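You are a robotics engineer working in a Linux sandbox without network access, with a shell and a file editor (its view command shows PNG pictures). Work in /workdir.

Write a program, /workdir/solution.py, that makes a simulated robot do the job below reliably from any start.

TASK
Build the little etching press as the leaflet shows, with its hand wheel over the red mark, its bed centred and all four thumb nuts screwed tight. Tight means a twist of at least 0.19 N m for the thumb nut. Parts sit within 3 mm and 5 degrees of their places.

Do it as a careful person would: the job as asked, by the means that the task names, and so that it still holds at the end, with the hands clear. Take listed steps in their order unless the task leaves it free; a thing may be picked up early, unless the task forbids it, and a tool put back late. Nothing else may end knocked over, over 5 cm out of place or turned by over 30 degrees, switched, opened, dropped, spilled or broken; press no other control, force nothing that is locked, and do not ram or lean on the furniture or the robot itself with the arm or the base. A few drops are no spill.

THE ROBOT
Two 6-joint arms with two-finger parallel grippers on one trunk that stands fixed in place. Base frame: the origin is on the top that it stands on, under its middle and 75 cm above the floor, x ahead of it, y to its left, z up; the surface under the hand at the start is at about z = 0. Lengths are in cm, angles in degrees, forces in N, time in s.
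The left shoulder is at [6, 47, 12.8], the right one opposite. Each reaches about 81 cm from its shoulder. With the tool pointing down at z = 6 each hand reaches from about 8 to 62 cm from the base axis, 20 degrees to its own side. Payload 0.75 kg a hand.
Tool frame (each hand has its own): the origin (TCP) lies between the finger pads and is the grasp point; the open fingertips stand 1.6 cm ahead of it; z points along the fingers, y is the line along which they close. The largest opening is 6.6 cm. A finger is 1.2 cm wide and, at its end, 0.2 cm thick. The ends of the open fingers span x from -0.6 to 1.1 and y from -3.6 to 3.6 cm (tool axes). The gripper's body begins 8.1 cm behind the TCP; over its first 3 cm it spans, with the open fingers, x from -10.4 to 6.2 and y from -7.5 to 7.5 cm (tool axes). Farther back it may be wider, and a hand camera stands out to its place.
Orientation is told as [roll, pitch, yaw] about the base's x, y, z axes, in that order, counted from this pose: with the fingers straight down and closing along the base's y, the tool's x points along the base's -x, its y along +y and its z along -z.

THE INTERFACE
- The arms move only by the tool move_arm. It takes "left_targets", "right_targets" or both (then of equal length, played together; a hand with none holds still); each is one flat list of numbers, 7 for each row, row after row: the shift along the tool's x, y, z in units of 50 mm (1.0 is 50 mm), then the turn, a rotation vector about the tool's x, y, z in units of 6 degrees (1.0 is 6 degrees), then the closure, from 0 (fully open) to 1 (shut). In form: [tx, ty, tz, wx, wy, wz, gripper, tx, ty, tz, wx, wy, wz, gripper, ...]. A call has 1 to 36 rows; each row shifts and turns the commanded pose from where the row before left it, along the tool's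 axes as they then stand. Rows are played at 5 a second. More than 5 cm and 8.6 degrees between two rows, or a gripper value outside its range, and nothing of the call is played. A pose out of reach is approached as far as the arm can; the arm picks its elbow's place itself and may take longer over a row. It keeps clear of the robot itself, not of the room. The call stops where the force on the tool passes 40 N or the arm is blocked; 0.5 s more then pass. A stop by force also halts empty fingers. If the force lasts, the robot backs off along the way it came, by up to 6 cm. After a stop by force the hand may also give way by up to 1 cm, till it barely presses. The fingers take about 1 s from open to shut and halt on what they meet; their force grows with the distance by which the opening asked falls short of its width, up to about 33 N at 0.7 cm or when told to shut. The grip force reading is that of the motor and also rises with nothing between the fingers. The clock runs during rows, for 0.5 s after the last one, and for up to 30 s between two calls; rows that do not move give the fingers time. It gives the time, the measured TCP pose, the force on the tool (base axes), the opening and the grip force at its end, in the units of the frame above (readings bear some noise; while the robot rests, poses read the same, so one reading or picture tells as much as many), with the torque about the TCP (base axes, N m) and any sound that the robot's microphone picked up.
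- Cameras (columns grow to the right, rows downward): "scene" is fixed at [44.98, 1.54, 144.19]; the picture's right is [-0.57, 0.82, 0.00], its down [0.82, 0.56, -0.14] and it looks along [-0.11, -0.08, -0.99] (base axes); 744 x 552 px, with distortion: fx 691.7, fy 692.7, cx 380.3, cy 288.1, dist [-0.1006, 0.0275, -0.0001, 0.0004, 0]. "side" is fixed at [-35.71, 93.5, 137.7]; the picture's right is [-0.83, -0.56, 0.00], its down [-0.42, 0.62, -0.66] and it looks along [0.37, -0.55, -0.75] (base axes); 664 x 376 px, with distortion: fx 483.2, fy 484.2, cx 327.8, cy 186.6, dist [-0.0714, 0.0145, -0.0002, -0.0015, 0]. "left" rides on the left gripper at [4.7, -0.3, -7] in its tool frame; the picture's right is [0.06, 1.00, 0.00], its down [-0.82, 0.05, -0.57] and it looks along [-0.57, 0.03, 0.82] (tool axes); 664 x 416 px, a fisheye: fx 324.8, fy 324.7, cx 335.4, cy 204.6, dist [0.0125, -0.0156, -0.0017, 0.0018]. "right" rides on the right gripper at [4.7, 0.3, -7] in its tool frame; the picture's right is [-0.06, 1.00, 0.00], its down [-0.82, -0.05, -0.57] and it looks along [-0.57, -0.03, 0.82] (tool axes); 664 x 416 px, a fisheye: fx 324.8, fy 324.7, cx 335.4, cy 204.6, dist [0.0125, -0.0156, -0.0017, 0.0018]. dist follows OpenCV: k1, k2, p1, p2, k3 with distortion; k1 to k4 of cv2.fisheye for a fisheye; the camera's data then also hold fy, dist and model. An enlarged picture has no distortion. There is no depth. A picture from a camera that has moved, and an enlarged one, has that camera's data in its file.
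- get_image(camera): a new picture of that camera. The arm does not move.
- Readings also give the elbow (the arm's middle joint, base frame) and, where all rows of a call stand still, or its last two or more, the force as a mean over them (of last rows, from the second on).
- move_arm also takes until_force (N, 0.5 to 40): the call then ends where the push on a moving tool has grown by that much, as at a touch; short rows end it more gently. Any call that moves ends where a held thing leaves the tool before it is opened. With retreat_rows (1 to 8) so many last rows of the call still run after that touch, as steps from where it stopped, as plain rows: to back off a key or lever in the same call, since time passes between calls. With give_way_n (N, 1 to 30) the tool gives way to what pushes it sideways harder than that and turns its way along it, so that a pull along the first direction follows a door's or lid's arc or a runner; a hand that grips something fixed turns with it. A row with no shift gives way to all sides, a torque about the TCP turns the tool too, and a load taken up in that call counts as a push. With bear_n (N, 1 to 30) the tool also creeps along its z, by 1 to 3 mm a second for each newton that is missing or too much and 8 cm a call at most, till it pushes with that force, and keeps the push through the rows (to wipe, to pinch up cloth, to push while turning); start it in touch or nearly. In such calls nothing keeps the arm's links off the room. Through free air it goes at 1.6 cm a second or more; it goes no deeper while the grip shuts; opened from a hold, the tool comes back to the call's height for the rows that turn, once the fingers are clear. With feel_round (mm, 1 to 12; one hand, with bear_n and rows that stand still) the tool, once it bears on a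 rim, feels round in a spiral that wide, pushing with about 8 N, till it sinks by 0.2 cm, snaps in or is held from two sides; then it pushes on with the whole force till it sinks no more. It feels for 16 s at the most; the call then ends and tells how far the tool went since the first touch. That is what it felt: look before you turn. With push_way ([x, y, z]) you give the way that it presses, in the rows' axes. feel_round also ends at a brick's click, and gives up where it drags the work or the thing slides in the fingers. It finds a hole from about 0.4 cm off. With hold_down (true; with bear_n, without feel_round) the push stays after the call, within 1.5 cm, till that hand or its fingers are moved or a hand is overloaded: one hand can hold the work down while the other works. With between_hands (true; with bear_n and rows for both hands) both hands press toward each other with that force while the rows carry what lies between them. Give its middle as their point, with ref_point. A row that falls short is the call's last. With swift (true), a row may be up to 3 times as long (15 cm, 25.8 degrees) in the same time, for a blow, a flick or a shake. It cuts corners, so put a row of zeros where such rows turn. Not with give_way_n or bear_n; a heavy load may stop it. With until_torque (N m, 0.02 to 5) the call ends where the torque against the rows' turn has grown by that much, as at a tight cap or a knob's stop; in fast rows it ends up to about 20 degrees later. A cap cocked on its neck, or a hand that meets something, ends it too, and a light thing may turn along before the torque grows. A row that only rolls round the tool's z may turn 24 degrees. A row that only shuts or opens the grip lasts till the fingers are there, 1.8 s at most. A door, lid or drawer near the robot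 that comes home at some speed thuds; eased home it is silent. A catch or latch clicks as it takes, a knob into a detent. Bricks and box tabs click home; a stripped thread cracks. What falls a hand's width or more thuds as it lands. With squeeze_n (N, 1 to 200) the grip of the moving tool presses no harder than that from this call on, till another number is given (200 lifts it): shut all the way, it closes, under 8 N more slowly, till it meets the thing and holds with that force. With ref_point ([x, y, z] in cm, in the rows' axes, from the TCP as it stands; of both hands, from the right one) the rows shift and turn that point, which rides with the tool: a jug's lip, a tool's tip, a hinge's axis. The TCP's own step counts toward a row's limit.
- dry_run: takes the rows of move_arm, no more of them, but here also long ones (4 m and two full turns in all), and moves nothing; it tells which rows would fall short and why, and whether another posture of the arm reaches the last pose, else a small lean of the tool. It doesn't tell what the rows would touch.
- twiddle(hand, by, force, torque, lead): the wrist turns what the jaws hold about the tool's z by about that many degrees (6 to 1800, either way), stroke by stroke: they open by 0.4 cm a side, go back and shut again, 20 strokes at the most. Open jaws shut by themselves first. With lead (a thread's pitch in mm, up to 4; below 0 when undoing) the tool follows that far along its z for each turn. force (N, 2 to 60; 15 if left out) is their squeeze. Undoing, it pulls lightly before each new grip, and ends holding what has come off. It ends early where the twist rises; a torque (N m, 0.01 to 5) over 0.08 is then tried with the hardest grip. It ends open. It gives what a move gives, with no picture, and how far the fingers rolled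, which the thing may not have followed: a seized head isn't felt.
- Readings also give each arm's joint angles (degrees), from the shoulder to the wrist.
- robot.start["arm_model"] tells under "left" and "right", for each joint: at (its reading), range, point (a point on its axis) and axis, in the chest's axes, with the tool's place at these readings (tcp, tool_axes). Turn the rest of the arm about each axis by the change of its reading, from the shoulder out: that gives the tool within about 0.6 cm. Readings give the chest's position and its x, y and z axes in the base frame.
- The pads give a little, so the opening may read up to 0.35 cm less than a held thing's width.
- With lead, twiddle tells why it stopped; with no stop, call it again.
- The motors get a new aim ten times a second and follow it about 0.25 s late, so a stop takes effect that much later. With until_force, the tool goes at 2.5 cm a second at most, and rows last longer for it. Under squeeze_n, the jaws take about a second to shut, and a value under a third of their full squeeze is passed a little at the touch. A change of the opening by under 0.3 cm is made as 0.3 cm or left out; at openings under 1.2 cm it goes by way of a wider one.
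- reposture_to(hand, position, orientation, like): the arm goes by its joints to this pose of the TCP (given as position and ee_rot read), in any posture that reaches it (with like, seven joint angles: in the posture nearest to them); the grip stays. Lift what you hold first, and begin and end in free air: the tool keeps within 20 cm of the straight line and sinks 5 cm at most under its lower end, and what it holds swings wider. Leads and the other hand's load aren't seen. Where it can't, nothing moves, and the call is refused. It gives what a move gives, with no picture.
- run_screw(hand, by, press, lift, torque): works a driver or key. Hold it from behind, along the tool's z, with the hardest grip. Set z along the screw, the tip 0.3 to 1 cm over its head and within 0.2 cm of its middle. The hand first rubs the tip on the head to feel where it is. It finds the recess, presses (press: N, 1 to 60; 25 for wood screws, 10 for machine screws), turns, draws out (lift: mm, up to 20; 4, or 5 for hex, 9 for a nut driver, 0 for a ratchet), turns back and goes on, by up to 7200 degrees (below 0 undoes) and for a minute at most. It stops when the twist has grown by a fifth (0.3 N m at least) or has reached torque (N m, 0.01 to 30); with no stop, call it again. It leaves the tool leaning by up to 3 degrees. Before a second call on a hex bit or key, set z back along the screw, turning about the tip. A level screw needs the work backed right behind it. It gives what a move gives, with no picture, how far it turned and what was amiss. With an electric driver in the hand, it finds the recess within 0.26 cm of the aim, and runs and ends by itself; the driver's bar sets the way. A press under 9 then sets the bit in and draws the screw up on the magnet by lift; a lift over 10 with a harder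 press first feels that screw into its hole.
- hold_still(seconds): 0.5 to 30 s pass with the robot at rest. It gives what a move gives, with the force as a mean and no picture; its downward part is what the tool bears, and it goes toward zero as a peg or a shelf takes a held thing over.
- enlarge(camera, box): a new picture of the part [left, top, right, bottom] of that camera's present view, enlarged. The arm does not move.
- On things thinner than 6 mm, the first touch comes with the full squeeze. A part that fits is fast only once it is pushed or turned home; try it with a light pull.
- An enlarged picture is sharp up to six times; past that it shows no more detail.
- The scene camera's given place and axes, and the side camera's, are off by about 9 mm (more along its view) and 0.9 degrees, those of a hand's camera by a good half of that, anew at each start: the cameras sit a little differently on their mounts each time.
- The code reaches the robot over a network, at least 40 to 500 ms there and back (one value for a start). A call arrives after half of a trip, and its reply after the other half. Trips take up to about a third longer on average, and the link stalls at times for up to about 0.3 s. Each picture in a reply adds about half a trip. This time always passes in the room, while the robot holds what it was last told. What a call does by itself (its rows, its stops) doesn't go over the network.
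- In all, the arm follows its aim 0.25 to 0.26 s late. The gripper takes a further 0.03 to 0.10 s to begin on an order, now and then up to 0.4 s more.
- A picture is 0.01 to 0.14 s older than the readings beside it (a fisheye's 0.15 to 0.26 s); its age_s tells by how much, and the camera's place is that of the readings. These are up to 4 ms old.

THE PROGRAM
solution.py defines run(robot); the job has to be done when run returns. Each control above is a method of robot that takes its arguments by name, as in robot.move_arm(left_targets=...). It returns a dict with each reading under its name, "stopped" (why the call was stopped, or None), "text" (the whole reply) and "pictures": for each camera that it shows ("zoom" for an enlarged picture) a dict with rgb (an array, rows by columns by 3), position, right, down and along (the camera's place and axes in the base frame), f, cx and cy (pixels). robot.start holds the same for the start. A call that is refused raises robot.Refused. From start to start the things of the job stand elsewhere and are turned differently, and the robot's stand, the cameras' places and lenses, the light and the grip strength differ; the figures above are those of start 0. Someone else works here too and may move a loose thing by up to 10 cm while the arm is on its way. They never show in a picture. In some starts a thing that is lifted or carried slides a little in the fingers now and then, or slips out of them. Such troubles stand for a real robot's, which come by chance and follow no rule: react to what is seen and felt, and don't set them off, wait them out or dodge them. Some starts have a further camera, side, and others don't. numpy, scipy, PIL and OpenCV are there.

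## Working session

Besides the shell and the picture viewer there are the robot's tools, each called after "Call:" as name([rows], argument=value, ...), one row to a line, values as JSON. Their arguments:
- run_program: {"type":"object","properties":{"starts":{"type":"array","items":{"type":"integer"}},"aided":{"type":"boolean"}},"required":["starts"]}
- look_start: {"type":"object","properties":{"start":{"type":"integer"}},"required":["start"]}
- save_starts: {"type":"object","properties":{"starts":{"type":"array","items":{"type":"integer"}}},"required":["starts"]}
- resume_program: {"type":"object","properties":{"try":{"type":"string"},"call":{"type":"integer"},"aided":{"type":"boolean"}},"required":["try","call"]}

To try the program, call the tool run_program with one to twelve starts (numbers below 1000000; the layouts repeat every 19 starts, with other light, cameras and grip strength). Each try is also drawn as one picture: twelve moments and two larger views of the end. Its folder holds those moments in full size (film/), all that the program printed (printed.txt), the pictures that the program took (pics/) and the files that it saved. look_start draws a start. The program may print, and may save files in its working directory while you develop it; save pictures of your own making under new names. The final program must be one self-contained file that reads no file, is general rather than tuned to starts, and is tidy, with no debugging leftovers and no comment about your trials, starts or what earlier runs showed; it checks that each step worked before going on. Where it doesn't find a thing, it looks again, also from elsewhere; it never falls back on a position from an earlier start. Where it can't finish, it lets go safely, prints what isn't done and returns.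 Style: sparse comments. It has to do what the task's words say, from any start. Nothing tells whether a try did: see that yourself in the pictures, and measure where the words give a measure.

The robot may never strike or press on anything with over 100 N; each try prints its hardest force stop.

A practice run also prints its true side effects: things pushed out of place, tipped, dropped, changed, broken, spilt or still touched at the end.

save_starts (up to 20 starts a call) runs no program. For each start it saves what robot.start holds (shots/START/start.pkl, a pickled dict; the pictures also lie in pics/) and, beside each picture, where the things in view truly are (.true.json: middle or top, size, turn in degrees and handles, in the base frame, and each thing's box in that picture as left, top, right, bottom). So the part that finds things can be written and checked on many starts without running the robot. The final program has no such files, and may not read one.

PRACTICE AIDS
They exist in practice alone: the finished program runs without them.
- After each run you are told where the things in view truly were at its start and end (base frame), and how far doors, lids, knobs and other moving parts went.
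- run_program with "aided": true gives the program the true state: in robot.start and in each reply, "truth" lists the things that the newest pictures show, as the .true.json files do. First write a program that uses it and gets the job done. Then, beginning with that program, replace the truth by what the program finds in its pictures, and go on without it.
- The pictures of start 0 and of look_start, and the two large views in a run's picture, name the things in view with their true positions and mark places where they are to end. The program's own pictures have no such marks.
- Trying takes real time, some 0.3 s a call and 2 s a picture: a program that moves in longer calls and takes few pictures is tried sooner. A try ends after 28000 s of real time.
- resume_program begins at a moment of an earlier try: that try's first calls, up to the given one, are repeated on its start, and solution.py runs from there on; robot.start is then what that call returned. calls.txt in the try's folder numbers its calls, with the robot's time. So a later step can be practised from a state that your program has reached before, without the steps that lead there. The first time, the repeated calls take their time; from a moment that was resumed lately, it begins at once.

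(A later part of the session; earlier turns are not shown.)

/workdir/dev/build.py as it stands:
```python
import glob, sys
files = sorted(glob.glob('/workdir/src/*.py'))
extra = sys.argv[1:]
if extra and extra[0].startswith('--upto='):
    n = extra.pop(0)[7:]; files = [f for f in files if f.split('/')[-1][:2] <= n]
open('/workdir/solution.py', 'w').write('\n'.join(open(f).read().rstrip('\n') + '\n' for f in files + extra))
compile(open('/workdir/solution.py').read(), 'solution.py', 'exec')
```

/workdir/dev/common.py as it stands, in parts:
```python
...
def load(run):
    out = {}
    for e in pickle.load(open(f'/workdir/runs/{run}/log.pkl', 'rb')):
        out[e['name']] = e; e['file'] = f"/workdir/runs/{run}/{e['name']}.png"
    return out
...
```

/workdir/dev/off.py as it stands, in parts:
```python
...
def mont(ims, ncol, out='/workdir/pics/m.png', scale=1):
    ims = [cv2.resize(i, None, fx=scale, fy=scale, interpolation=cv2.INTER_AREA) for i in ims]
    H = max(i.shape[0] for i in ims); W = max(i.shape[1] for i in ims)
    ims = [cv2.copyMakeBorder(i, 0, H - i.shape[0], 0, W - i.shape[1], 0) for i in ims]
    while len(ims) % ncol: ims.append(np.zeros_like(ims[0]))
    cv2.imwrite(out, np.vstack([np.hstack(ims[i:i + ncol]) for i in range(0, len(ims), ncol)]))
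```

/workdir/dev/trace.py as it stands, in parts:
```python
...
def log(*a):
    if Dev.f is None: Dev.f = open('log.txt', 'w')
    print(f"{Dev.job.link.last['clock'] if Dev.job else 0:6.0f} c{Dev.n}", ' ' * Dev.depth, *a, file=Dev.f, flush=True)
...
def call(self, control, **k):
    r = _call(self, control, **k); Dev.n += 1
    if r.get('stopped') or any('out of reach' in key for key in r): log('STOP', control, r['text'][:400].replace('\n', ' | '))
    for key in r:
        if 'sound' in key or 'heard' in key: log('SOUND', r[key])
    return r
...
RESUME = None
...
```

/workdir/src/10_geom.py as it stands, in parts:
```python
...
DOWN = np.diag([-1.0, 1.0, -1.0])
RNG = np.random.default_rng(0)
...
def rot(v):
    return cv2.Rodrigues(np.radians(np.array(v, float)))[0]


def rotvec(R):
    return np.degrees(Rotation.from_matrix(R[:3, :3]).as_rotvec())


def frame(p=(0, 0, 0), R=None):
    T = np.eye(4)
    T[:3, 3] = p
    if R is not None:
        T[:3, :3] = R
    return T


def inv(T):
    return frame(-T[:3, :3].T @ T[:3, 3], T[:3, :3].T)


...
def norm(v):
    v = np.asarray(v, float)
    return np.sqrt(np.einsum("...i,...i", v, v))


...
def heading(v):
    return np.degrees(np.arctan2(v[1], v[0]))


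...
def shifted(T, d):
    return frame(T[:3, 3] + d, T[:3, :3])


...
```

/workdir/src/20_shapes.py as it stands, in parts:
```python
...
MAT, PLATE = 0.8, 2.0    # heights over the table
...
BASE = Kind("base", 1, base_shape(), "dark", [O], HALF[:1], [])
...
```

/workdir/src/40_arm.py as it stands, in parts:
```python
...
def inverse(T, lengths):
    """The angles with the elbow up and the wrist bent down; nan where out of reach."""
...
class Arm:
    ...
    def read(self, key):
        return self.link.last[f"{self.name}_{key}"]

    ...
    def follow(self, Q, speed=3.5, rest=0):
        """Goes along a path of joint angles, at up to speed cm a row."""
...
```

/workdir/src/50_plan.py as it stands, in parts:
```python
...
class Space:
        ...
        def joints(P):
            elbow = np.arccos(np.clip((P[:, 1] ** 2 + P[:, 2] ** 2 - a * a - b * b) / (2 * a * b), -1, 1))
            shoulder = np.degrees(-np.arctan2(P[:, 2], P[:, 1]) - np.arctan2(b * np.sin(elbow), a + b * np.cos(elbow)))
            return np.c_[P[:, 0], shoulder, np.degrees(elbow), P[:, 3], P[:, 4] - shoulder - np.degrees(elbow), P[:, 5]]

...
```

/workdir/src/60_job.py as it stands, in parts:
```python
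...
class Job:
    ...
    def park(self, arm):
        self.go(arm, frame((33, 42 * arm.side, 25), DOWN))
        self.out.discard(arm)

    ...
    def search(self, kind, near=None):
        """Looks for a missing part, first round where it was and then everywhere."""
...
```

View /workdir/pics/m.png

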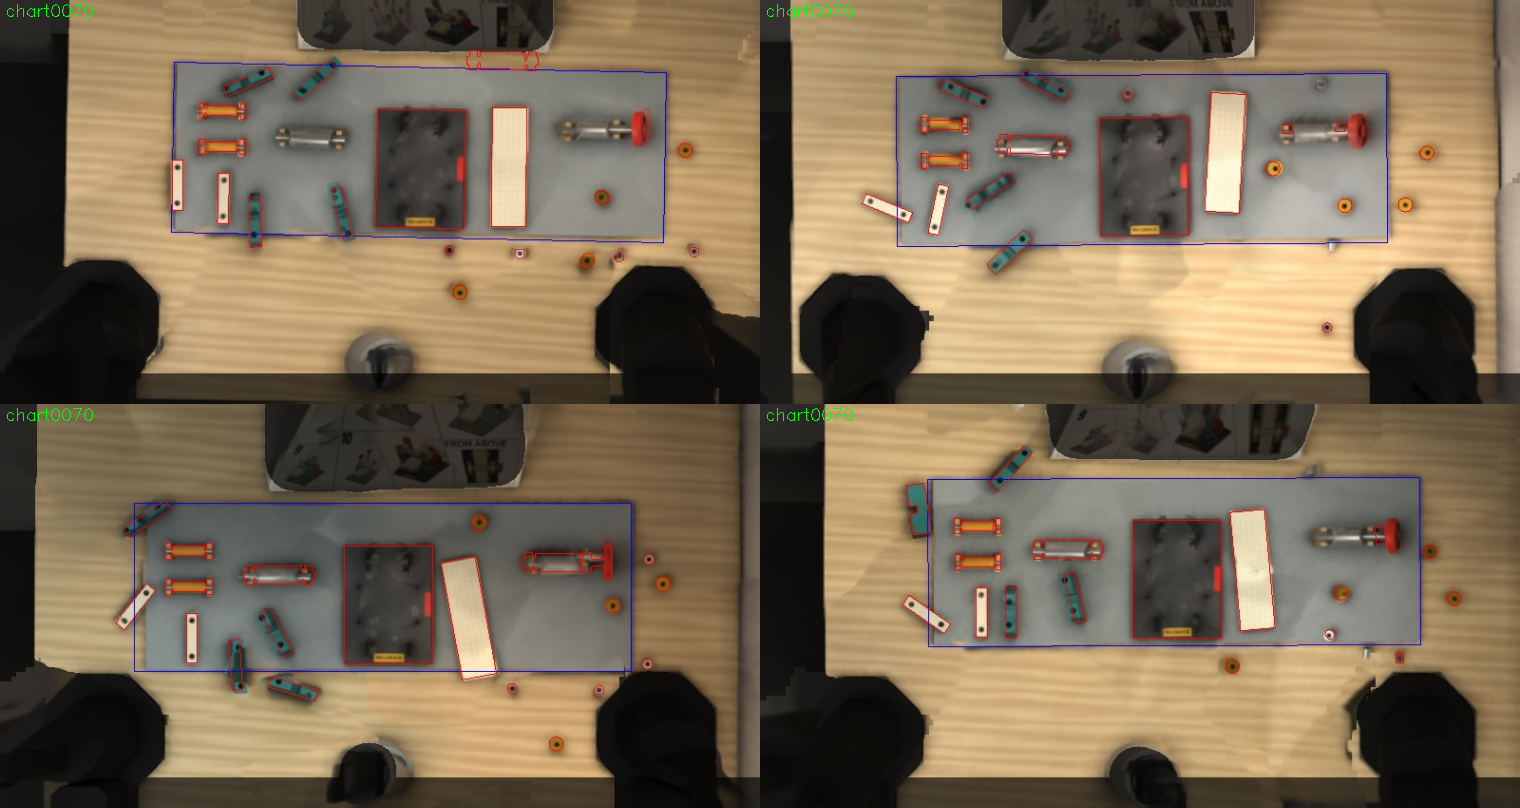

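```bash
cd /workdir && sed -n '/sleeve \[ *3\. *5\. /,$p' runs/011_start13/log.txt | cut -c1-170 | head -48; grep -m2 STOP runs/011_start17/log.txt | cut -c1-100; grep -c . runs/011_start13/log.txt; ls runs/011_start17/pics | grep -c true
```

```text
   482 c281  fill ======== sleeve [3.  5.  3.7] cpu62 MB360
   482 c281   __init__ -> plan 3.6 right (18.1,-45.2,0.7) l18 e135 r0.11 o3.2 | right (31.1,3.5,5.7) l18 e50 r0.35 o2.5
   488 c282    STOP move_arm clock: 488.5 | left_position: [32.34, 41.96, 25.19] | left_ee_rot: [-0.7, -0.3, -1.8] | left_wrist_force: [0.5, -0.5, -0.7] | left_ft_torque:
   488 c282    go RAISED Stopped('out of reach')
   488 c282   back_off BACK right
   491 c284   __init__ -> plan 4.1 right (18.1,-45.2,0.7) l9 e140 r0.05 o2.5 | right (31.1,3.5,5.7) l9 e36 r0.35 o2.5
   496 c285    STOP move_arm clock: 496.4 | left_position: [32.34, 41.96, 25.19] | left_ee_rot: [-0.7, -0.3, -1.8] | left_wrist_force: [0.7, 0.7, 0.0] | left_ft_torque: [
   496 c285    go RAISED Stopped('out of reach')
   496 c285   back_off BACK right
   499 c287   __init__ -> plan 4.6 right (18.1,-45.2,0.7) l18 e136 r0.11 o3.2 | right (31.1,3.5,5.7) l18 e50 r0.35 o2.5
   505 c288    STOP move_arm clock: 505.4 | left_position: [32.34, 41.96, 25.19] | left_ee_rot: [-0.7, -0.3, -1.8] | left_wrist_force: [-0.6, 1.2, -0.1] | left_ft_torque:
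   505 c288    go RAISED Stopped('out of reach')
   505 c288   back_off BACK right
   508 c290   __init__ -> plan 6.1 right (18.1,-45.2,0.7) l18 e135 r0.11 o3.2 | right (31.1,3.5,5.7) l18 e50 r0.35 o2.5
   516 c291    STOP move_arm clock: 515.5 | left_position: [32.34, 41.97, 25.19] | left_ee_rot: [-0.7, -0.3, -1.8] | left_wrist_force: [-0.7, 0.1, -0.2] | left_ft_torque:
   516 c291    go RAISED Stopped('out of reach')
   516 c291   back_off BACK right
   518 c293   __init__ -> plan 6.6 right (18.1,-45.2,0.7) l9 e140 r0.05 o2.5 | right (31.1,3.5,5.7) l9 e36 r0.35 o2.5
   525 c294    STOP move_arm clock: 525.2 | left_position: [32.34, 41.97, 25.19] | left_ee_rot: [-0.7, -0.3, -1.8] | left_wrist_force: [-0.2, 0.7, 1.5] | left_ft_torque: 
   525 c294    go RAISED Stopped('out of reach')
   525 c294   back_off BACK right
   528 c296   __init__ -> plan 6.6 right (18.1,-45.2,0.7) l27 e132 r0.16 o2.5 | right (31.1,3.5,5.7) l27 e56 r0.60 o2.5
   534 c297    STOP move_arm clock: 533.7 | left_position: [32.34, 41.97, 25.19] | left_ee_rot: [-0.7, -0.3, -1.8] | left_wrist_force: [-0.7, 0.1, 0.2] | left_ft_torque: 
   534 c297    go RAISED Stopped('out of reach')
   534 c297   back_off BACK right
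   536 c299   __init__ -> plan 7.1 right (18.1,-45.2,0.7) l18 e136 r0.11 o3.2 | right (31.1,3.5,5.7) l18 e50 r0.35 o2.5
   543 c300    STOP move_arm clock: 543.4 | left_position: [32.34, 41.97, 25.19] | left_ee_rot: [-0.7, -0.3, -1.8] | left_wrist_force: [0.0, 0.0, 0.9] | left_ft_torque: [
   543 c300    go RAISED Stopped('out of reach')
   543 c300   back_off BACK right
   546 c302   __init__ -> plan 7.5 right (18.1,-45.2,0.7) l27 e135 r0.16 o2.5 | right (31.1,3.5,5.7) l27 e56 r0.60 o2.5
   546 c302    go RAISED Stopped('no free way')
   546 c302   back_off BACK right
   551 c304   __init__ -> plan 8.2 right (18.1,-45.2,0.7) l27 e136 r0.16 o2.5 | right (31.1,3.5,5.7) l27 e54 r0.60 o2.5
   551 c304    go RAISED Stopped('no free way')
   551 c304   back_off BACK right
   556 c306   __init__ -> plan 8.3 right (18.1,-45.2,0.7) l27 e136 r0.16 o3.2 | right (31.1,3.5,5.7) l27 e54 r0.60 o2.5
   567 c307    STOP move_arm clock: 566.8 | left_position: [32.34, 41.97, 25.19] | left_ee_rot: [-0.7, -0.3, -1.8] | left_wrist_force: [0.3, -1.0, 0.5] | left_ft_torque: 
   567 c307    go RAISED Stopped('out of reach')
   567 c307   back_off BACK right
   570 c309   __init__ -> plan 8.6 right (18.1,-45.2,0.7) l18 e135 r0.11 o3.2 | right (31.1,3.5,5.7) l18 e50 r0.35 o2.5
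   580 c313     fit sleeve 0.67 n124 d[-0.68 -1.31  0.01  0.26 -0.02  0.  ] all 0.67 0.67 0.67 0.67 0.23 0.22 0.67
   580 c313   refind -> [ 18.12 -45.15   0.7 ] yaw0 tilt0.0
   580 c313   __init__ -> plan 8.1 right (18.1,-45.2,0.7) l18 e135 r0.11 o3.2 | right (31.1,3.5,5.7) l18 e50 r0.35 o2.5
   580 c313   pick right (18.1,-45.2,0.7) l18 e135 r0.11 o3.2
   586 c315     STOP move_arm clock: 586.3 | left_position: [32.34, 41.97, 25.19] | left_ee_rot: [-0.7, -0.3, -1.8] | left_wrist_force: [-0.5, -0.6, -0.5] | left_ft_torqu
   586 c315     glide RAISED Stopped('out of reach')
   586 c315    pick RAISED Stopped('out of reach')
   586 c315   back_off BACK right
   630 c393    STOP move_arm clock: 629.7 | left_position: [33.17, 42.2, 25.25] | left_ee_rot: [1.5,
   661 c406    STOP move_arm clock: 660.9 | left_position: [33.17, 42.2, 25.25] | left_ee_rot: [1.5,
478
0
```

```bash
cd /workdir && cat dev/zm.py; python3 - <<'E'
exec(open('/workdir/dev/off.py').read())
def zoom(f):
    im = cv2.imread(f); d = pickle.load(open(f[:-3] + 'pkl', 'rb'))
    return im[:664] if not d['views'][0]['fisheye'] else im[-664:]
fs = ['011_start17/v0235_check_seat', '011_start17/v0256_check_seat', '011_start17/v0371_check_seat', '011_start0/v0122_refind', '011_start0/v0178_refind', '011_start0/v0207_refind', '011_start3/v0643_refind', '011_start17/v0439_refind']
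mont([zoom(f'runs/{f}.jpg') for f in fs], 4, scale=0.56)
E
```

```text
import sys, cv2, numpy as np
# zm.py out ncol scale files: montage of the enlarged halves of the trace pictures (prefix + for the whole)
ims = []
for f in sys.argv[4:]:
    im = cv2.imread(f.lstrip('+'))
    if not f.startswith('+') and im.shape[0] > 1000: im = im[416:]
    im = cv2.resize(im, None, fx=float(sys.argv[3]), fy=float(sys.argv[3]), interpolation=cv2.INTER_AREA)
    cv2.putText(im, '/'.join(f.split('/')[-2:])[4:-4], (4, 16), 0, .5, (0, 255, 255), 1); ims.append(im)
n = int(sys.argv[2]); H = max(i.shape[0] for i in ims); W = max(i.shape[1] for i in ims)
ims = [cv2.copyMakeBorder(i, 0, H - i.shape[0], 0, W - i.shape[1], 0) for i in ims]
while len(ims) % n: ims.append(np.zeros_like(ims[0]))
cv2.imwrite(sys.argv[1], np.vstack([np.hstack(ims[i:i + n]) for i in range(0, len(ims), n)]))
```

View /workdir/pics/m.png

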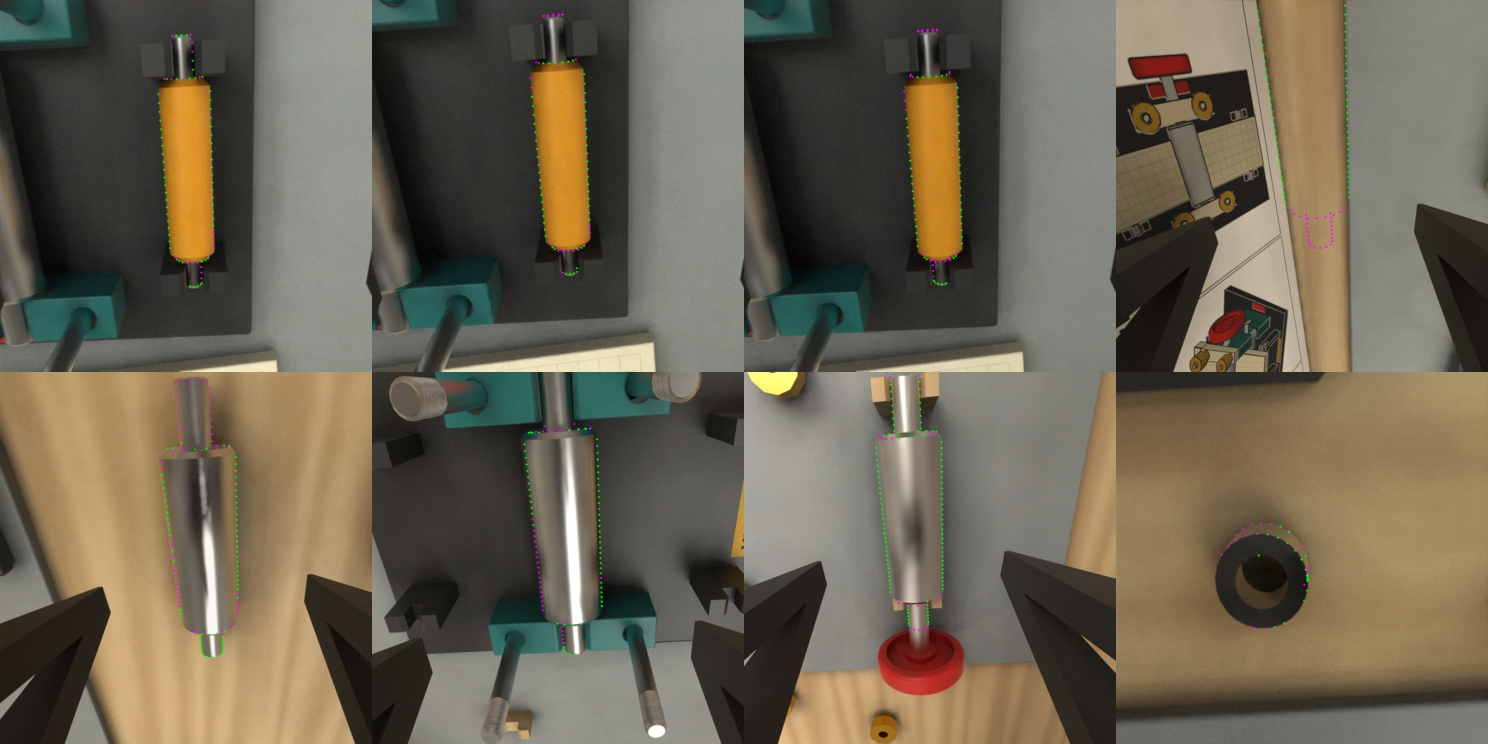

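```bash
cd /workdir && grep -h "pick ->" runs/011_start3/log.txt | awk '{print $NF}' | tr '\n' ' '; echo; python3 - <<'E'
import pickle, json, glob
d = pickle.load(open('runs/011_start17/ck0070.pkl', 'rb'))
for t in d['start']['truth'] if isinstance(d['start']['truth'], list) else d['start']['truth'].items(): print(str(t)[:260])
print(list(d['last'].keys()))
d = pickle.load(open(sorted(glob.glob('runs/011_start13/ck*.pkl'))[-1], 'rb'))
print(d['last']['arm_model']['right'])
E
sed -n '282,292p' runs/011_start13/calls.txt | cut -c1-300; grep -n "out of reach" -A0 runs/011_start13/log.txt | head -0; grep -m3 -B6 "44 N\|force" runs/011_start17/log.txt | cut -c1-100 | head -0; grep -n "RAISED Stopped" runs/011_start17/log.txt | grep -v "out of reach\|no free" | cut -c1-250
```

```text
w1.73 w1.73 w1.73 w2.92 w1.48 w1.48 w1.48 w3.2 w1.4 w1.4 w1.48 w1.4 w5.72 w1.73 w1.73 w1.73 w1.76 w2.92 w1.69 w1.69 w1.69 w2.23 
{'name': 'bearing block', 'centre': [51.4, 21.6, 2.1], 'size': [1.8, 8.4, 3.0], 'yaw': 49.0, 'tilt': 9, 'foot_top_z': [0.0, 4.1]}
{'name': 'bearing block', 'centre': [44.7, 37.1, 0.9], 'size': [1.8, 8.4, 3.0], 'yaw': -82.0, 'tilt': 90, 'foot_top_z': [0.0, 1.8]}
{'name': 'bearing block', 'centre': [29.7, 10.8, 2.3], 'size': [1.8, 8.4, 3.0], 'yaw': -76.0, 'tilt': 0, 'foot_top_z': [0.8, 3.8]}
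{'name': 'bearing block', 'centre': [27.3, 21.5, 2.3], 'size': [1.8, 8.4, 3.0], 'yaw': -90.0, 'tilt': 0, 'foot_top_z': [0.8, 3.8]}
{'name': 'lower press roller', 'centre': [37.8, 12.0, 2.6], 'size': [3.0, 3.0, 12.0], 'yaw': -180.0, 'tilt': 90, 'foot_top_z': [0.9, 4.3]}
{'name': 'thin bed roller', 'centre': [35.8, 27.0, 2.0], 'size': [1.6, 1.6, 7.8], 'yaw': -180.0, 'tilt': 90, 'foot_top_z': [1.1, 2.9]}
{'name': 'thin bed roller', 'centre': [41.8, 27.0, 2.0], 'size': [1.6, 1.6, 7.8], 'yaw': -180.0, 'tilt': 90, 'foot_top_z': [1.1, 2.9]}
{'name': 'spacer sleeve', 'centre': [23.4, -32.2, 1.5], 'size': [1.6, 1.6, 1.4], 'yaw': 138.0, 'tilt': 0, 'foot_top_z': [0.8, 2.2]}
{'name': 'spacer sleeve', 'centre': [51.2, -29.5, 0.7], 'size': [1.6, 1.6, 1.4], 'yaw': 92.0, 'tilt': 90, 'foot_top_z': [-0.3, 1.8]}
{'name': 'spacer sleeve', 'centre': [19.2, -43.9, 0.7], 'size': [1.6, 1.6, 1.4], 'yaw': 65.0, 'tilt': 0, 'foot_top_z': [0.0, 1.4]}
{'name': 'spacer sleeve', 'centre': [20.1, -38.4, 0.7], 'size': [1.6, 1.6, 1.4], 'yaw': -94.0, 'tilt': 90, 'foot_top_z': [-0.3, 1.8]}
{'name': 'press bed', 'centre': [34.3, -19.2, 1.4], 'size': [5.8, 20.0, 1.2], 'yaw': 95.0, 'tilt': 0, 'foot_top_z': [0.8, 2.0]}
{'name': 'top press roller', 'centre': [39.9, -36.6, 3.9], 'size': [5.6, 5.6, 15.2], 'yaw': -180.0, 'tilt': 90, 'foot_top_z': [0.8, 7.0]}
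{'name': 'bridge bar', 'centre': [27.3, 26.5, 1.3], 'size': [1.8, 8.4, 1.0], 'yaw': -90.0, 'tilt': 0, 'foot_top_z': [0.8, 1.8]}
{'name': 'bridge bar', 'centre': [27.0, 35.8, 1.1], 'size': [1.8, 8.4, 1.0], 'yaw': 146.0, 'tilt': 9, 'foot_top_z': [0.0, 2.2]}
{'name': 'thumb nut', 'centre': [18.1, -15.7, 0.9], 'size': [2.5, 2.5, 1.7], 'yaw': 106.0, 'tilt': 0, 'foot_top_z': [0.0, 1.7]}
['stopped', 'text', 'clock', 'left_position', 'left_ee_rot', 'left_wrist_force', 'left_ft_torque', 'left_grip_width', 'left_gripper_force', 'left_joint angles', 'left_elbow', 'right_position', 'right_ee_rot', 'right_wrist_force', 'right_ft_torque', 'right_grip_width', 'right_gripper_force', 'right_joint angles', 'right_elbow', 'chest position', 'chest axes', 'truth', 'arm_model', 'left_mean force', 'right_mean force', "left joints allow a turn about the tool's z of", "right joints allow a turn about the tool's z of", 'taken']
{'at': [31.08, -9.21, 0.0, 95.06, -0.01, 95.29, 30.78], 'range': [[-175.0, 175.0], [-104.0, 70.0], [0.0, 0.0], [2.0, 178.0], [-175.0, 175.0], [-105.0, 126.0], [-175.0, 175.0]], 'point': [[6.0, -47.0, -4.8], [6.0, -47.0, 0.0], [6.0, -47.0, 0.0], [6.92, -46.44, 30.57], [24.01, -36.14, 32.02], [32.55, -31.0, 32.74], [32.37, -31.1, 22.27]], 'axis': [[0.0, 0.0, 1.0], [-0.5163, 0.8564, 0.0], [0.0, 0.0, 0.0], [-0.5163, 0.8564, 0.0], [0.8542, 0.5149, 0.0724], [-0.5163, 0.8564, -0.0002], [-0.0169, -0.0104, -0.9998]], 'slides': [False, False, False, False, False, False, False], 'tcp': [32.22, -31.2, 12.77], 'tool_axes': [[-0.9999, -0.0045, 0.0161], [-0.0047, 0.9999, -0.0103], [-0.0161, -0.0104, -0.9998]]}
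282 488.5 s move_arm
283 489.3 s reposture_to
284 491.4 s move_arm
285 496.4 s move_arm
286 497.3 s reposture_to
287 499.4 s move_arm
288 505.4 s move_arm
289 506.3 s reposture_to
290 508.1 s move_arm
291 515.5 s move_arm
292 516.4 s reposture_to
574:  1007 c537     glide RAISED Stopped('stopped in row 3 (right hand): the force on the tool passed its limit at 44 N (the readings are from after the stop); the commanded pose is now the measured one')
575:  1007 c537    pick RAISED Stopped('stopped in row 3 (right hand): the force on the tool passed its limit at 44 N (the readings are from after the stop); the commanded pose is now the measured one')
```

```bash
cd /workdir
cat > dev/p_dry.py <<'E'
def run(robot):
    job = Job(robot); arm = job.arms[1]; job.park(job.arms[0]); out = []
    def order(T):
        return T
    def dry(poses):
        rows, last = [], arm.order
        for P in poses:
            step = inv(last) @ P; rows += [*step[:3, 3] / 5, *rotvec(step) / 6, 0.5]; last = P
        return robot.dry_run(right_targets=[float(v) for v in rows])
    n = 0
    for az in (8, 70):
        for spin in (0, 45, 90, 135, 170, -45, -90, -135):
            R0 = rot(Z * az) @ rot(Z * spin) @ DOWN
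            at = lambda r, z: arm.shoulder * [1, 1, 0] + rot(Z * az) @ [r, 0, z]
            arm.follow(arm.body.joints(frame(at(28, 22), R0)))
            for lean in (0, 15, 30):
                R = rot(Z * az) @ rot(Y * lean) @ rot(Z * spin) @ DOWN
                for z in (2, 8):
                    rs = np.arange(24, 8, -1.0)
                    r = dry([frame(at(x, z), R) for x in rs]); out.append((az, spin, lean, z, {k: v for k, v in r.items() if k != 'pictures'}))
                    if n < 3: log(r['text']); n += 1
    pickle.dump(out, open('dry.pkl', 'wb'))
E
python3 dev/build.py dev/trace.py dev/p_dry.py
```

```text
(no output)
```

Call:
run_program(starts=[13], aided=true)

```text
start 13: the program ran to its end; ended at 73 s after 117 calls; force stops 0; side effects: none; picture: runs/012_start13/film.png
truly, at the start (base frame, cm): bearing block middle [13.7, 14.5, 1.5], turned -16.0 degrees; bearing block middle [42.3, 39.0, 2.3], turned 35.0 degrees; bearing block middle [23.1, 17.2, 2.3], turned -61.0 degrees; bearing block middle [17.8, 24.1, 2.3], turned -86.0 degrees; lower press roller middle [32.9, 17.0, 2.6], turned -180.0 degrees; thin bed roller middle [30.8, 32.0, 2.0], turned -180.0 degrees; thin bed roller middle [36.8, 32.0, 2.0], turned -180.0 degrees; spacer sleeve middle [35.4, -45.4, 0.7], turned 2.0 degrees; spacer sleeve middle [13.8, -22.4, 0.7], turned 166.0 degrees; spacer sleeve middle [17.8, -45.2, 0.7], turned -72.0 degrees; spacer sleeve middle [13.5, -37.0, 0.7], turned -175.0 degrees; press bed middle [25.5, -15.1, 1.4], turned 100.0 degrees; top press roller middle [34.9, -31.6, 3.9], turned -180.0 degrees; bridge bar middle [22.3, 31.5, 1.3], turned -90.0 degrees; bridge bar middle [27.6, 41.0, 1.1], turned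 50.0 degrees; thumb nut middle [41.5, -16.7, 1.7], turned -48.0 degrees
truly, at the end (base frame, cm): bearing block middle [13.7, 14.5, 1.5], turned -16.0 degrees; bearing block middle [42.3, 39.0, 2.3], turned 35.0 degrees; bearing block middle [23.1, 17.2, 2.3], turned -61.0 degrees; bearing block middle [17.8, 24.1, 2.3], turned -86.0 degrees; lower press roller middle [32.9, 17.0, 2.6], turned -180.0 degrees; thin bed roller middle [30.8, 32.0, 2.0], turned -180.0 degrees; thin bed roller middle [36.8, 32.0, 2.0], turned -180.0 degrees; spacer sleeve middle [35.4, -45.4, 0.7], turned 2.0 degrees; spacer sleeve middle [13.8, -22.4, 0.7], turned 166.0 degrees; spacer sleeve middle [17.8, -45.2, 0.7], turned -72.0 degrees; spacer sleeve middle [13.5, -37.0, 0.7], turned -175.0 degrees; press bed middle [25.5, -15.1, 1.4], turned 100.0 degrees; top press roller middle [34.9, -31.6, 3.9], turned -180.0 degrees; bridge bar middle [22.3, 31.5, 1.3], turned -90.0 degrees; bridge bar middle [27.6, 41.0, 1.1], turned 50.0 degrees; thumb nut middle [41.5, -16.7, 1.7], turned -48.0 degrees
```

```bash
cd /workdir && cat runs/012_start13/log.txt | cut -c1-400 | head -30
```

```text
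     7 c4  right hand would fall short: row 12, 13, 14, 15, 16 (row 12: the arm would meet the robot's body; short by 0.8 cm and 0.0 degrees; no clear posture reaches the last pose from here)
     7 c4  right hand would fall short: row 13, 14, 15, 16 (row 13: the arm would meet the robot's body; short by 0.4 cm and 0.0 degrees; no clear posture reaches the last pose from here)
     7 c4  right hand would fall short: row 13, 14, 15, 16 (row 13: the arm would meet the robot's body; short by 0.5 cm and 0.0 degrees; no clear posture reaches the last pose from here)
```

```bash
cd /workdir && python3 - <<'E'
import pickle, re
D = pickle.load(open('runs/012_start13/dry.pkl', 'rb'))
print(D[0][4].keys())
T = {}
for az, spin, lean, z, r in D:
    m = re.search(r'\(row (\d+): ([^;]*)', r['text'])
    T.setdefault((az, spin), []).append(f"{25 - int(m[1]):2d}{'b' if 'body' in m[2] else 'j' if 'joint' in m[2] else '?'}" if m else ' - ')
    if m and 'body' not in m[2]: last = r['text']
print('lean0 z2 z8 | 15 | 30')
for k, v in T.items(): print(k, *v)
print(last)
E
```

```text
dict_keys(['stopped', 'text', 'right hand would fall short', 'truth'])
lean0 z2 z8 | 15 | 30
(8, 0) 13b 12b 12b 12b 11b 12b
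(8, 45) 17b 14b 15b 14b 14b 14b
(8, 90) 17b 15b 15b 14b 14b 14b
(8, 135) 16b 14b 14b 13b 13b 13b
(8, 170) 15b 12b 12b 11b 11b 12b
(8, -45) 16b 14b 15b 13b 13b 13b
(8, -90) 16b 15b 15b 14b 14b 14b
(8, -135) 17b 14b 15b 14b 13b 14b
(70, 0) 13b 11b 11b 11b 11b 12b
(70, 45) 16b 14b 14b 13b 13b 13b
(70, 90) 16b 14b 15b 14b 14b 14b
(70, 135) 16b 14b 15b 13b 13b 13b
(70, 170) 15b 11b 12b 11b 11b 12b
(70, -45) 16b 14b 15b 13b 13b 13b
(70, -90) 16b 14b 15b 14b 13b 14b
(70, -135) 15b 13b 14b 13b 12b 12bTraceback (most recent call last):
  File "<stdin>", line 11, in <module>
NameError: name 'last' is not defined. Did you mean: 'list'?
```

```bash
cd /workdir && python3 - <<'E'
import json, glob, numpy as np
for s in range(19):
    seen = []
    for f in glob.glob(f'shots/{s}/**/*.true.json', recursive=True):
        d = json.load(open(f)); d = d if isinstance(d, list) else d.get('things', d)
        for t in d:
            if 'centre' not in t: continue
            c = np.array(t['centre'])
            if any(np.linalg.norm(c - x) < .5 for x in seen): continue
            seen.append(c); r = np.hypot(c[0] - 6, abs(c[1]) - 47)
            if r < 18.5: print(s, t['name'], c, f'r={r:.1f}', 'tilt', t.get('tilt'), 'yaw', t.get('yaw'))
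E
cat > dev/p_dry.py <<'E'
def run(robot):
    job = Job(robot); arm = job.arms[1]; job.park(job.arms[0]); out = []
    def dry(poses, c):
        rows, last = [], arm.order
        for P in poses:
            step = inv(last) @ P; rows += [*step[:3, 3] / 5, *rotvec(step) / 6, c]; last = P
        return robot.dry_run(right_targets=[float(v) for v in rows])
    for spin in (0, 20, 45, 70, 90, 120, 150, 175, -20, -45, -90, -135, -160):
        az = RNG.uniform(-10, 90)
        at = lambda r, z: arm.shoulder * [1, 1, 0] + rot(Z * az) @ [r, 0, z]
        arm.follow(arm.body.joints(frame(at(28, 22), rot(Z * az) @ rot(Z * spin) @ DOWN)))
        for i in range(45):
            az2 = az + RNG.uniform(-10, 10); lean = RNG.choice([0, 9, 18, 27, 36, 45, -9]); z = RNG.choice([0.8, 1.5, 2.2, 3, 5, 8, 14]); c = RNG.choice([0, 0.5, 0.65])
            R = rot(Z * az2) @ rot(Y * lean) @ rot(X * RNG.uniform(-8, 8)) @ rot(Z * (spin + RNG.uniform(-4, 4))) @ DOWN
            poses = [frame(arm.shoulder * [1, 1, 0] + rot(Z * az2) @ [r, 0, z], R) for r in np.r_[24, np.arange(19, 8.7, -0.3)]]
            out.append((np.array(poses), c, dry(poses, c)['text']))
    pickle.dump((out, arm.shoulder, arm.lengths), open('dry.pkl', 'wb'))
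E
python3 dev/build.py dev/trace.py dev/p_dry.py
```

```text
0 spacer sleeve [ 19.5 -52.6   0.7] r=14.6 tilt 0 yaw 31.0
0 spacer sleeve [ 18.6 -39.9   0.7] r=14.5 tilt 0 yaw -1.0
1 spacer sleeve [ 18.3 -42.3   0.7] r=13.2 tilt 0 yaw -27.0
2 spacer sleeve [ 12.1 -34.5   0.7] r=13.9 tilt 0 yaw 87.0
3 spacer sleeve [  7.  -32.    0.7] r=15.0 tilt 0 yaw -85.0
4 spacer sleeve [ 18.3 -48.5   0.7] r=12.4 tilt 0 yaw 55.0
5 spacer sleeve [ 18.9 -42.4   0.7] r=13.7 tilt 0 yaw 6.0
6 spacer sleeve [  5.7 -35.6   0.7] r=11.4 tilt 0 yaw -35.0
7 spacer sleeve [ 18.7 -39.7   0.7] r=14.6 tilt 0 yaw 57.0
7 spacer sleeve [ 17.2 -33.5   0.7] r=17.5 tilt 0 yaw 94.0
8 spacer sleeve [ 24.3 -46.3   1.5] r=18.3 tilt 0 yaw -138.0
8 spacer sleeve [ 18.2 -50.    0.7] r=12.6 tilt 0 yaw -130.0
9 spacer sleeve [ 17.8 -41.9   0.7] r=12.9 tilt 0 yaw -102.0
9 spacer sleeve [ 18.5 -33.6   0.7] r=18.3 tilt 0 yaw -9.0
10 spacer sleeve [ 11.4 -32.7   0.7] r=15.3 tilt 0 yaw -92.0
10 spacer sleeve [  7.3 -33.9   0.7] r=13.2 tilt 0 yaw 118.0
11 spacer sleeve [ 23.3 -49.2   0.7] r=17.4 tilt 0 yaw 148.0
11 spacer sleeve [ 18.3 -46.6   0.7] r=12.3 tilt 0 yaw -49.0
12 spacer sleeve [ 18.  -35.6   0.7] r=16.6 tilt 0 yaw -10.0
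13 spacer sleeve [ 17.8 -45.2   0.7] r=11.9 tilt 0 yaw -72.0
13 spacer sleeve [ 13.5 -37.    0.7] r=12.5 tilt 0 yaw -175.0
14 spacer sleeve [ 18.9 -43.6   0.7] r=13.3 tilt 0 yaw 103.0
15 spacer sleeve [ 19.9 -49.7   0.7] r=14.2 tilt 0 yaw 52.0
15 spacer sleeve [ 13.8 -34.6   0.7] r=14.6 tilt 0 yaw 135.0
16 spacer sleeve [ 17.9 -40.    0.7] r=13.8 tilt 0 yaw 146.0
16 spacer sleeve [ 20.9 -51.7   0.7] r=15.6 tilt 0 yaw -104.0
17 spacer sleeve [ 19.2 -43.9   0.7] r=13.6 tilt 0 yaw 65.0
17 spacer sleeve [ 20.1 -38.4   0.7] r=16.5 tilt 90 yaw -94.0
18 spacer sleeve [ 16.4 -38.8   0.7] r=13.2 tilt 0 yaw 141.0
18 spacer sleeve [ 19.7 -48.9   0.7] r=13.8 tilt 0 yaw 2.0
```

Call:
run_program(starts=[13], aided=true)

```text
start 13: the program ran to its end; ended at 127 s after 601 calls; force stops 0; side effects: none; picture: runs/013_start13/film.png
truly, at the start (base frame, cm): bearing block middle [13.7, 14.5, 1.5], turned -16.0 degrees; bearing block middle [42.3, 39.0, 2.3], turned 35.0 degrees; bearing block middle [23.1, 17.2, 2.3], turned -61.0 degrees; bearing block middle [17.8, 24.1, 2.3], turned -86.0 degrees; lower press roller middle [32.9, 17.0, 2.6], turned -180.0 degrees; thin bed roller middle [30.8, 32.0, 2.0], turned -180.0 degrees; thin bed roller middle [36.8, 32.0, 2.0], turned -180.0 degrees; spacer sleeve middle [35.4, -45.4, 0.7], turned 2.0 degrees; spacer sleeve middle [13.8, -22.4, 0.7], turned 166.0 degrees; spacer sleeve middle [17.8, -45.2, 0.7], turned -72.0 degrees; spacer sleeve middle [13.5, -37.0, 0.7], turned -175.0 degrees; press bed middle [25.5, -15.1, 1.4], turned 100.0 degrees; top press roller middle [34.9, -31.6, 3.9], turned -180.0 degrees; bridge bar middle [22.3, 31.5, 1.3], turned -90.0 degrees; bridge bar middle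 [27.6, 41.0, 1.1], turned 50.0 degrees; thumb nut middle [41.5, -16.7, 1.7], turned -48.0 degrees
truly, at the end (base frame, cm): bearing block middle [13.7, 14.5, 1.5], turned -16.0 degrees; bearing block middle [42.3, 39.0, 2.3], turned 35.0 degrees; bearing block middle [23.1, 17.2, 2.3], turned -61.0 degrees; bearing block middle [17.8, 24.1, 2.3], turned -86.0 degrees; lower press roller middle [32.9, 17.0, 2.6], turned -180.0 degrees; thin bed roller middle [30.8, 32.0, 2.0], turned -180.0 degrees; thin bed roller middle [36.8, 32.0, 2.0], turned -180.0 degrees; spacer sleeve middle [13.8, -22.4, 0.7], turned 166.0 degrees; spacer sleeve middle [17.8, -45.2, 0.7], turned -72.0 degrees; spacer sleeve middle [13.5, -37.0, 0.7], turned -175.0 degrees; press bed middle [25.5, -15.1, 1.4], turned 100.0 degrees; top press roller middle [34.9, -31.6, 3.9], turned -180.0 degrees; bridge bar middle [22.3, 31.5, 1.3], turned -90.0 degrees; bridge bar middle [27.6, 41.0, 1.1], turned 50.0 degrees; thumb nut middle [41.5, -16.7, 1.7], turned -48.0 degrees; thumb nut middle [27.6, -39.3, 1.7], turned -87.0 degrees
```

```bash
cd /workdir && cat > dev/dry1.py <<'E'
exec(open('/workdir/dev/off.py').read())
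import re, collections
out, sh, L = pickle.load(open('runs/013_start13/dry.pkl', 'rb'))
rows = []; why = collections.Counter()
for P, c, text in out:
    m = re.search(r'\(row (\d+): ([^;]*)', text)
    i = int(m[1]) - 1 if m else len(P) - 1; why[m[2] if m else None] += 1
    T = shifted(P[i], -sh * [1, 1, 0]); az = heading(T[:3, 3]); T = frame(R=rot(-Z * az)) @ T
    q = inverse(shifted(P[i], -sh), L)[0]
    lean = np.degrees(np.arctan2(-T[0, 2], -T[2, 2])); spin = heading((rot(-Y * lean) @ T[:3, :3] @ DOWN)[:, 0])
    rows.append((T[0, 3], T[2, 3], lean, spin, c, *q, az, m is not None and 'body' in m[2], T))
print(why)
if __name__ == '__main__':
    for z in (0.8, 1.5, 2.2, 3, 5, 8, 14):
        print('z', z)
        for lean in (-9, 0, 9, 18, 27, 36, 45):
            print(f'  {lean:3d}:', *[f'{r[3]:.0f}:{r[0]:.1f}' + ('' if r[12] else '*') + ('o' if r[4] == 0 else '') for r in sorted(rows, key=lambda r: r[3]) if abs(r[1] - z) < .01 and abs(r[2] - lean) < 2])
E
python3 dev/dry1.py
```

```text
Counter({"the arm would meet the robot's body": 490, None: 76, 'joint 6 at its end (1 is at the shoulder)': 19})
z 0.8
   -9: -160:19.0o -159:19.0 -91:19.0o -89:19.0o -88:19.0o -46:18.7 -21:18.4 -2:18.7 -1:18.4 3:18.1 4:18.4o 19:18.7 23:18.4o 72:19.0o 89:19.0 93:19.0 121:19.0 149:18.1 154:19.0o 179:24.0*
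    0: -164:16.0 -158:15.4 -158:15.7 -157:15.4o -137:16.9o -90:18.7 -89:18.7 -87:19.0 -42:17.2 0:16.9 69:18.7 87:19.0 120:17.2o 123:17.2 149:15.4o
    9: -134:16.3o -131:16.3 -89:16.3 -88:16.3o -42:15.7 46:15.4 119:16.0 148:14.5o 151:13.9o 153:14.2 175:13.6 177:13.6o
   18: -160:12.7o -91:15.7 -90:15.7 -46:14.8 -22:12.7o -1:11.8 -0:11.8 1:11.8o 3:11.5o 19:12.1 90:15.7 118:14.8 121:14.8 177:24.0*
   27: -158:12.1o -131:14.5 -87:15.1 -46:14.5 -45:14.2 -44:14.5 -3:11.5o 21:12.4 23:11.5 45:13.6 69:15.1o 119:14.2o 148:12.7 176:10.9
   36: -164:11.5 -16:11.5 2:10.6 4:10.3 23:11.5 66:14.8o 90:14.8 91:14.5 118:13.0 124:13.0o 124:13.3 149:12.1 149:12.1 177:10.0
   45: -157:11.8 -93:14.5 -93:14.2 -92:14.5o -90:14.5 -90:14.5 -42:13.6o 1:10.3 17:10.3o 72:14.5 74:14.2o 87:14.2o 89:14.5o 91:14.2o 93:14.5 93:14.5 149:11.8o 150:11.5 150:11.8 153:11.8 171:10.0 173:10.0 176:9.7
z 1.5
   -9: -90:19.0 -43:17.5 -43:18.1 20:18.1 20:18.1 20:17.8o 48:17.8 68:19.0o 71:19.0 122:17.8o 177:24.0*
    0: -45:17.2 -3:13.6 1:13.0o 91:18.4o 120:16.3 151:14.8
    9: -158:13.6 -89:16.3 -45:16.3 -41:16.0 73:16.9 88:16.3 178:12.1
   18: -137:15.1 -132:15.1 -93:15.4 -42:14.8o -23:13.3 -22:13.0o -2:11.8 3:11.5o 4:11.2 22:11.8 23:13.0 23:13.0o 45:14.5o 46:14.5o 73:15.7 74:15.7o 119:15.1 120:15.1 150:13.0
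   27: -162:11.8 -156:12.1 -139:14.2 -136:14.2o -93:15.1 -43:14.2 -21:12.1 17:12.1 44:13.6o 66:15.1 72:15.1o 72:15.1 93:15.1 93:15.1 117:14.2 117:13.6 120:14.2o 147:13.0 150:12.1
   36: -159:11.8o -90:14.8 -87:14.8o -45:14.2 -43:14.2 43:12.7o 71:15.1 91:14.8
   45: -157:11.8 -135:13.3 -135:13.3o 22:11.8 41:13.3 48:12.7o 73:14.8o 120:13.0 149:11.8
z 2.2
   -9: -44:17.8 -43:17.8o -42:17.5o -19:14.5o -2:17.2 17:17.5 47:17.5 70:19.0 176:18.1
    0: -160:14.8 -135:17.2o -93:17.2 -89:17.2o 22:13.9o 68:17.5 86:17.2 91:17.2 149:15.1o 174:15.4o 174:15.1o
    9: -157:13.9 -132:16.3 -42:16.3o -21:13.9o -17:13.6 22:13.0 92:16.3 119:16.0 178:24.0*o
   18: -133:15.1o -133:15.4 -24:13.3o -22:12.4 -21:12.7 17:12.4 17:12.4 20:13.0 21:12.7o 66:15.7 70:15.7 146:13.3 149:13.0 171:24.0*o 179:11.2
   27: -161:12.1 -157:12.1 -138:14.2 -134:14.5 -47:14.2o 46:13.6 71:15.1o 116:14.2o 146:12.4o 152:12.7o 178:11.2o
   36: -158:11.5o -157:11.8o -135:13.6o -133:13.9 -132:13.9o -94:15.1o -93:14.8 -45:14.5o -44:14.2o -20:12.7 -17:12.7o 42:13.3 72:15.1 73:14.8 92:15.1 122:13.6 147:12.4o 150:12.7o 176:24.0* 176:10.9
   45: -158:11.5 -91:15.1o -49:14.5 -47:14.5 19:12.4 20:12.1 48:13.0 87:14.8 93:14.8o 117:13.6 119:13.0
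z 3
   -9: -160:19.0*o -132:18.1 -131:18.1 -92:18.1o -4:14.8 -0:14.2 3:13.6 3:13.9 22:15.7o 87:18.4 122:16.9o 123:17.5 174:17.5
    0: -161:13.9o -161:14.5 -159:14.5 -89:17.2 -17:13.6 20:13.9 42:15.7o 88:17.2 122:16.0
    9: -48:16.3 -47:16.3 -24:13.9 -23:13.9o -0:12.4 4:12.4o 41:15.1o 44:15.1 66:16.9 70:16.9 72:16.6o 151:13.9 174:24.0*o
   18: -134:15.1 -132:15.1 -92:15.7 -48:15.1 3:11.5 88:15.7 89:15.4 116:15.1
   27: -160:12.1o -89:15.1 -21:12.4o -19:13.0 -18:13.0o 4:11.8o 43:13.3o 46:12.7 47:13.3o 90:15.1 91:15.1 93:15.1 119:14.2 177:24.0*o 179:24.0*o
   36: -46:14.5 -21:12.7 46:13.3 46:13.6 69:15.1o 94:15.1o 118:13.3 119:13.3o 120:13.6o 151:12.7 152:12.7 175:24.0* 177:10.9
   45: -164:11.8 -163:11.8o -136:14.2 -22:12.7 -19:13.0 4:11.5 119:13.9
z 5
   -9: -157:15.1o -134:17.5o -3:13.3 -1:13.3 3:13.0 24:14.5o 44:16.3 46:16.6 47:16.9 49:16.3 151:15.4o
    0: -162:13.6 -138:16.0 -138:16.0 -90:16.9 -88:16.9 -87:16.9 -47:16.3 -46:16.6 93:16.9 117:16.0 150:14.2 172:13.6o 176:13.3o 178:13.3o
    9: -157:13.3 -42:14.8 -4:12.4 20:13.0 22:12.7 43:14.2o 72:16.0o 117:15.7o 149:14.2o 154:13.3o 173:11.5o
   18: -138:14.5 -88:15.4 -42:14.8o -24:13.3o 21:12.7 23:13.0o 43:14.2o 44:13.6 45:14.2o 67:15.7 69:15.4 88:15.4o 90:15.4o 93:15.4
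   27: -161:12.4 -133:14.2o -20:13.0 41:13.0 46:13.9 119:13.9 147:12.4o 153:12.7
   36: -160:12.7 -158:12.4o -132:14.2 -91:15.1 -45:14.5 2:12.7o 45:13.6 70:15.1 123:13.6o 152:13.0 173:11.5
   45: -161:12.7o -135:14.5o -88:14.8o -4:13.3 0:12.4 23:13.0 93:14.8o 116:13.6 174:11.8
z 8
   -9: -163:19.0* -161:13.6 -136:15.1 -45:15.1 -44:15.4o -23:13.0o -20:13.3 -18:12.4o 23:12.1 86:16.0 117:14.5 148:13.6 150:13.6o 174:24.0*o
    0: -86:15.7o -24:12.4o -1:12.1 4:11.8 17:11.8 43:13.9 47:14.2 68:15.7o 122:13.9 152:12.1 171:11.8 177:24.0*
    9: -135:14.2o 2:12.1o 20:12.1o 21:12.1 43:13.9 43:13.6 48:13.6 72:15.4 73:15.4o 86:15.4 91:15.4 176:24.0*o
   18: -87:15.1 -16:12.4 3:11.8o 44:13.6 47:13.6 69:15.1 72:15.4 86:15.4 92:15.1o 172:24.0* 176:11.2o
   27: -162:12.4 -156:12.4 -134:14.2o -132:14.2o -42:14.5o -16:12.1 23:12.7 72:15.4o 74:15.4 119:13.3
   36: -138:14.2o -134:13.6 -0:12.4 3:12.1o 91:12.4
   45: -163:11.8o -162:12.4 -133:13.0 -48:13.9 -19:12.7o -18:12.4 17:12.4 70:9.7 149:13.3o 175:18.4*
z 14
   -9: -93:8.8* -93:8.8* -90:8.8* -49:8.8* -18:8.8* 19:8.8*o 22:8.8* 69:8.8* 116:8.8*o 117:8.8*
    0: -93:8.8*o -47:8.8* -21:8.8*o -20:8.8* -17:8.8* -1:8.8* 3:8.8* 69:8.8* 153:8.8*o 153:8.8* 175:8.8* 176:8.8*
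    9: -139:8.8*o -136:8.8* -132:8.8* -46:8.8* -19:8.8* 18:8.8*o 20:8.8* 44:8.8* 46:8.8* 67:8.8* 123:8.8*o 173:8.8*
   18: -163:8.8* -137:8.8* -91:8.8*o -47:8.8* -22:8.8* 43:8.8* 49:8.8* 66:8.8* 90:8.8* 122:8.8* 124:8.8* 153:8.8*o
   27: -157:8.8* -138:8.8*o -88:8.8* -45:8.8* -20:8.8* 21:8.8*o 22:8.8*o 45:8.8* 67:8.8*o 68:8.8* 150:8.8* 151:8.8*o 179:24.0*o
   36: -161:8.8*o -44:8.8* -23:8.8* -19:8.8* -18:8.8* -16:8.8* 1:8.8* 22:8.8* 90:8.8* 94:8.8* 147:8.8*
   45: -139:8.8*o -137:8.8* -22:8.8*o 1:8.8*o 43:8.8* 90:8.8* 175:8.8* 179:24.0*o
```

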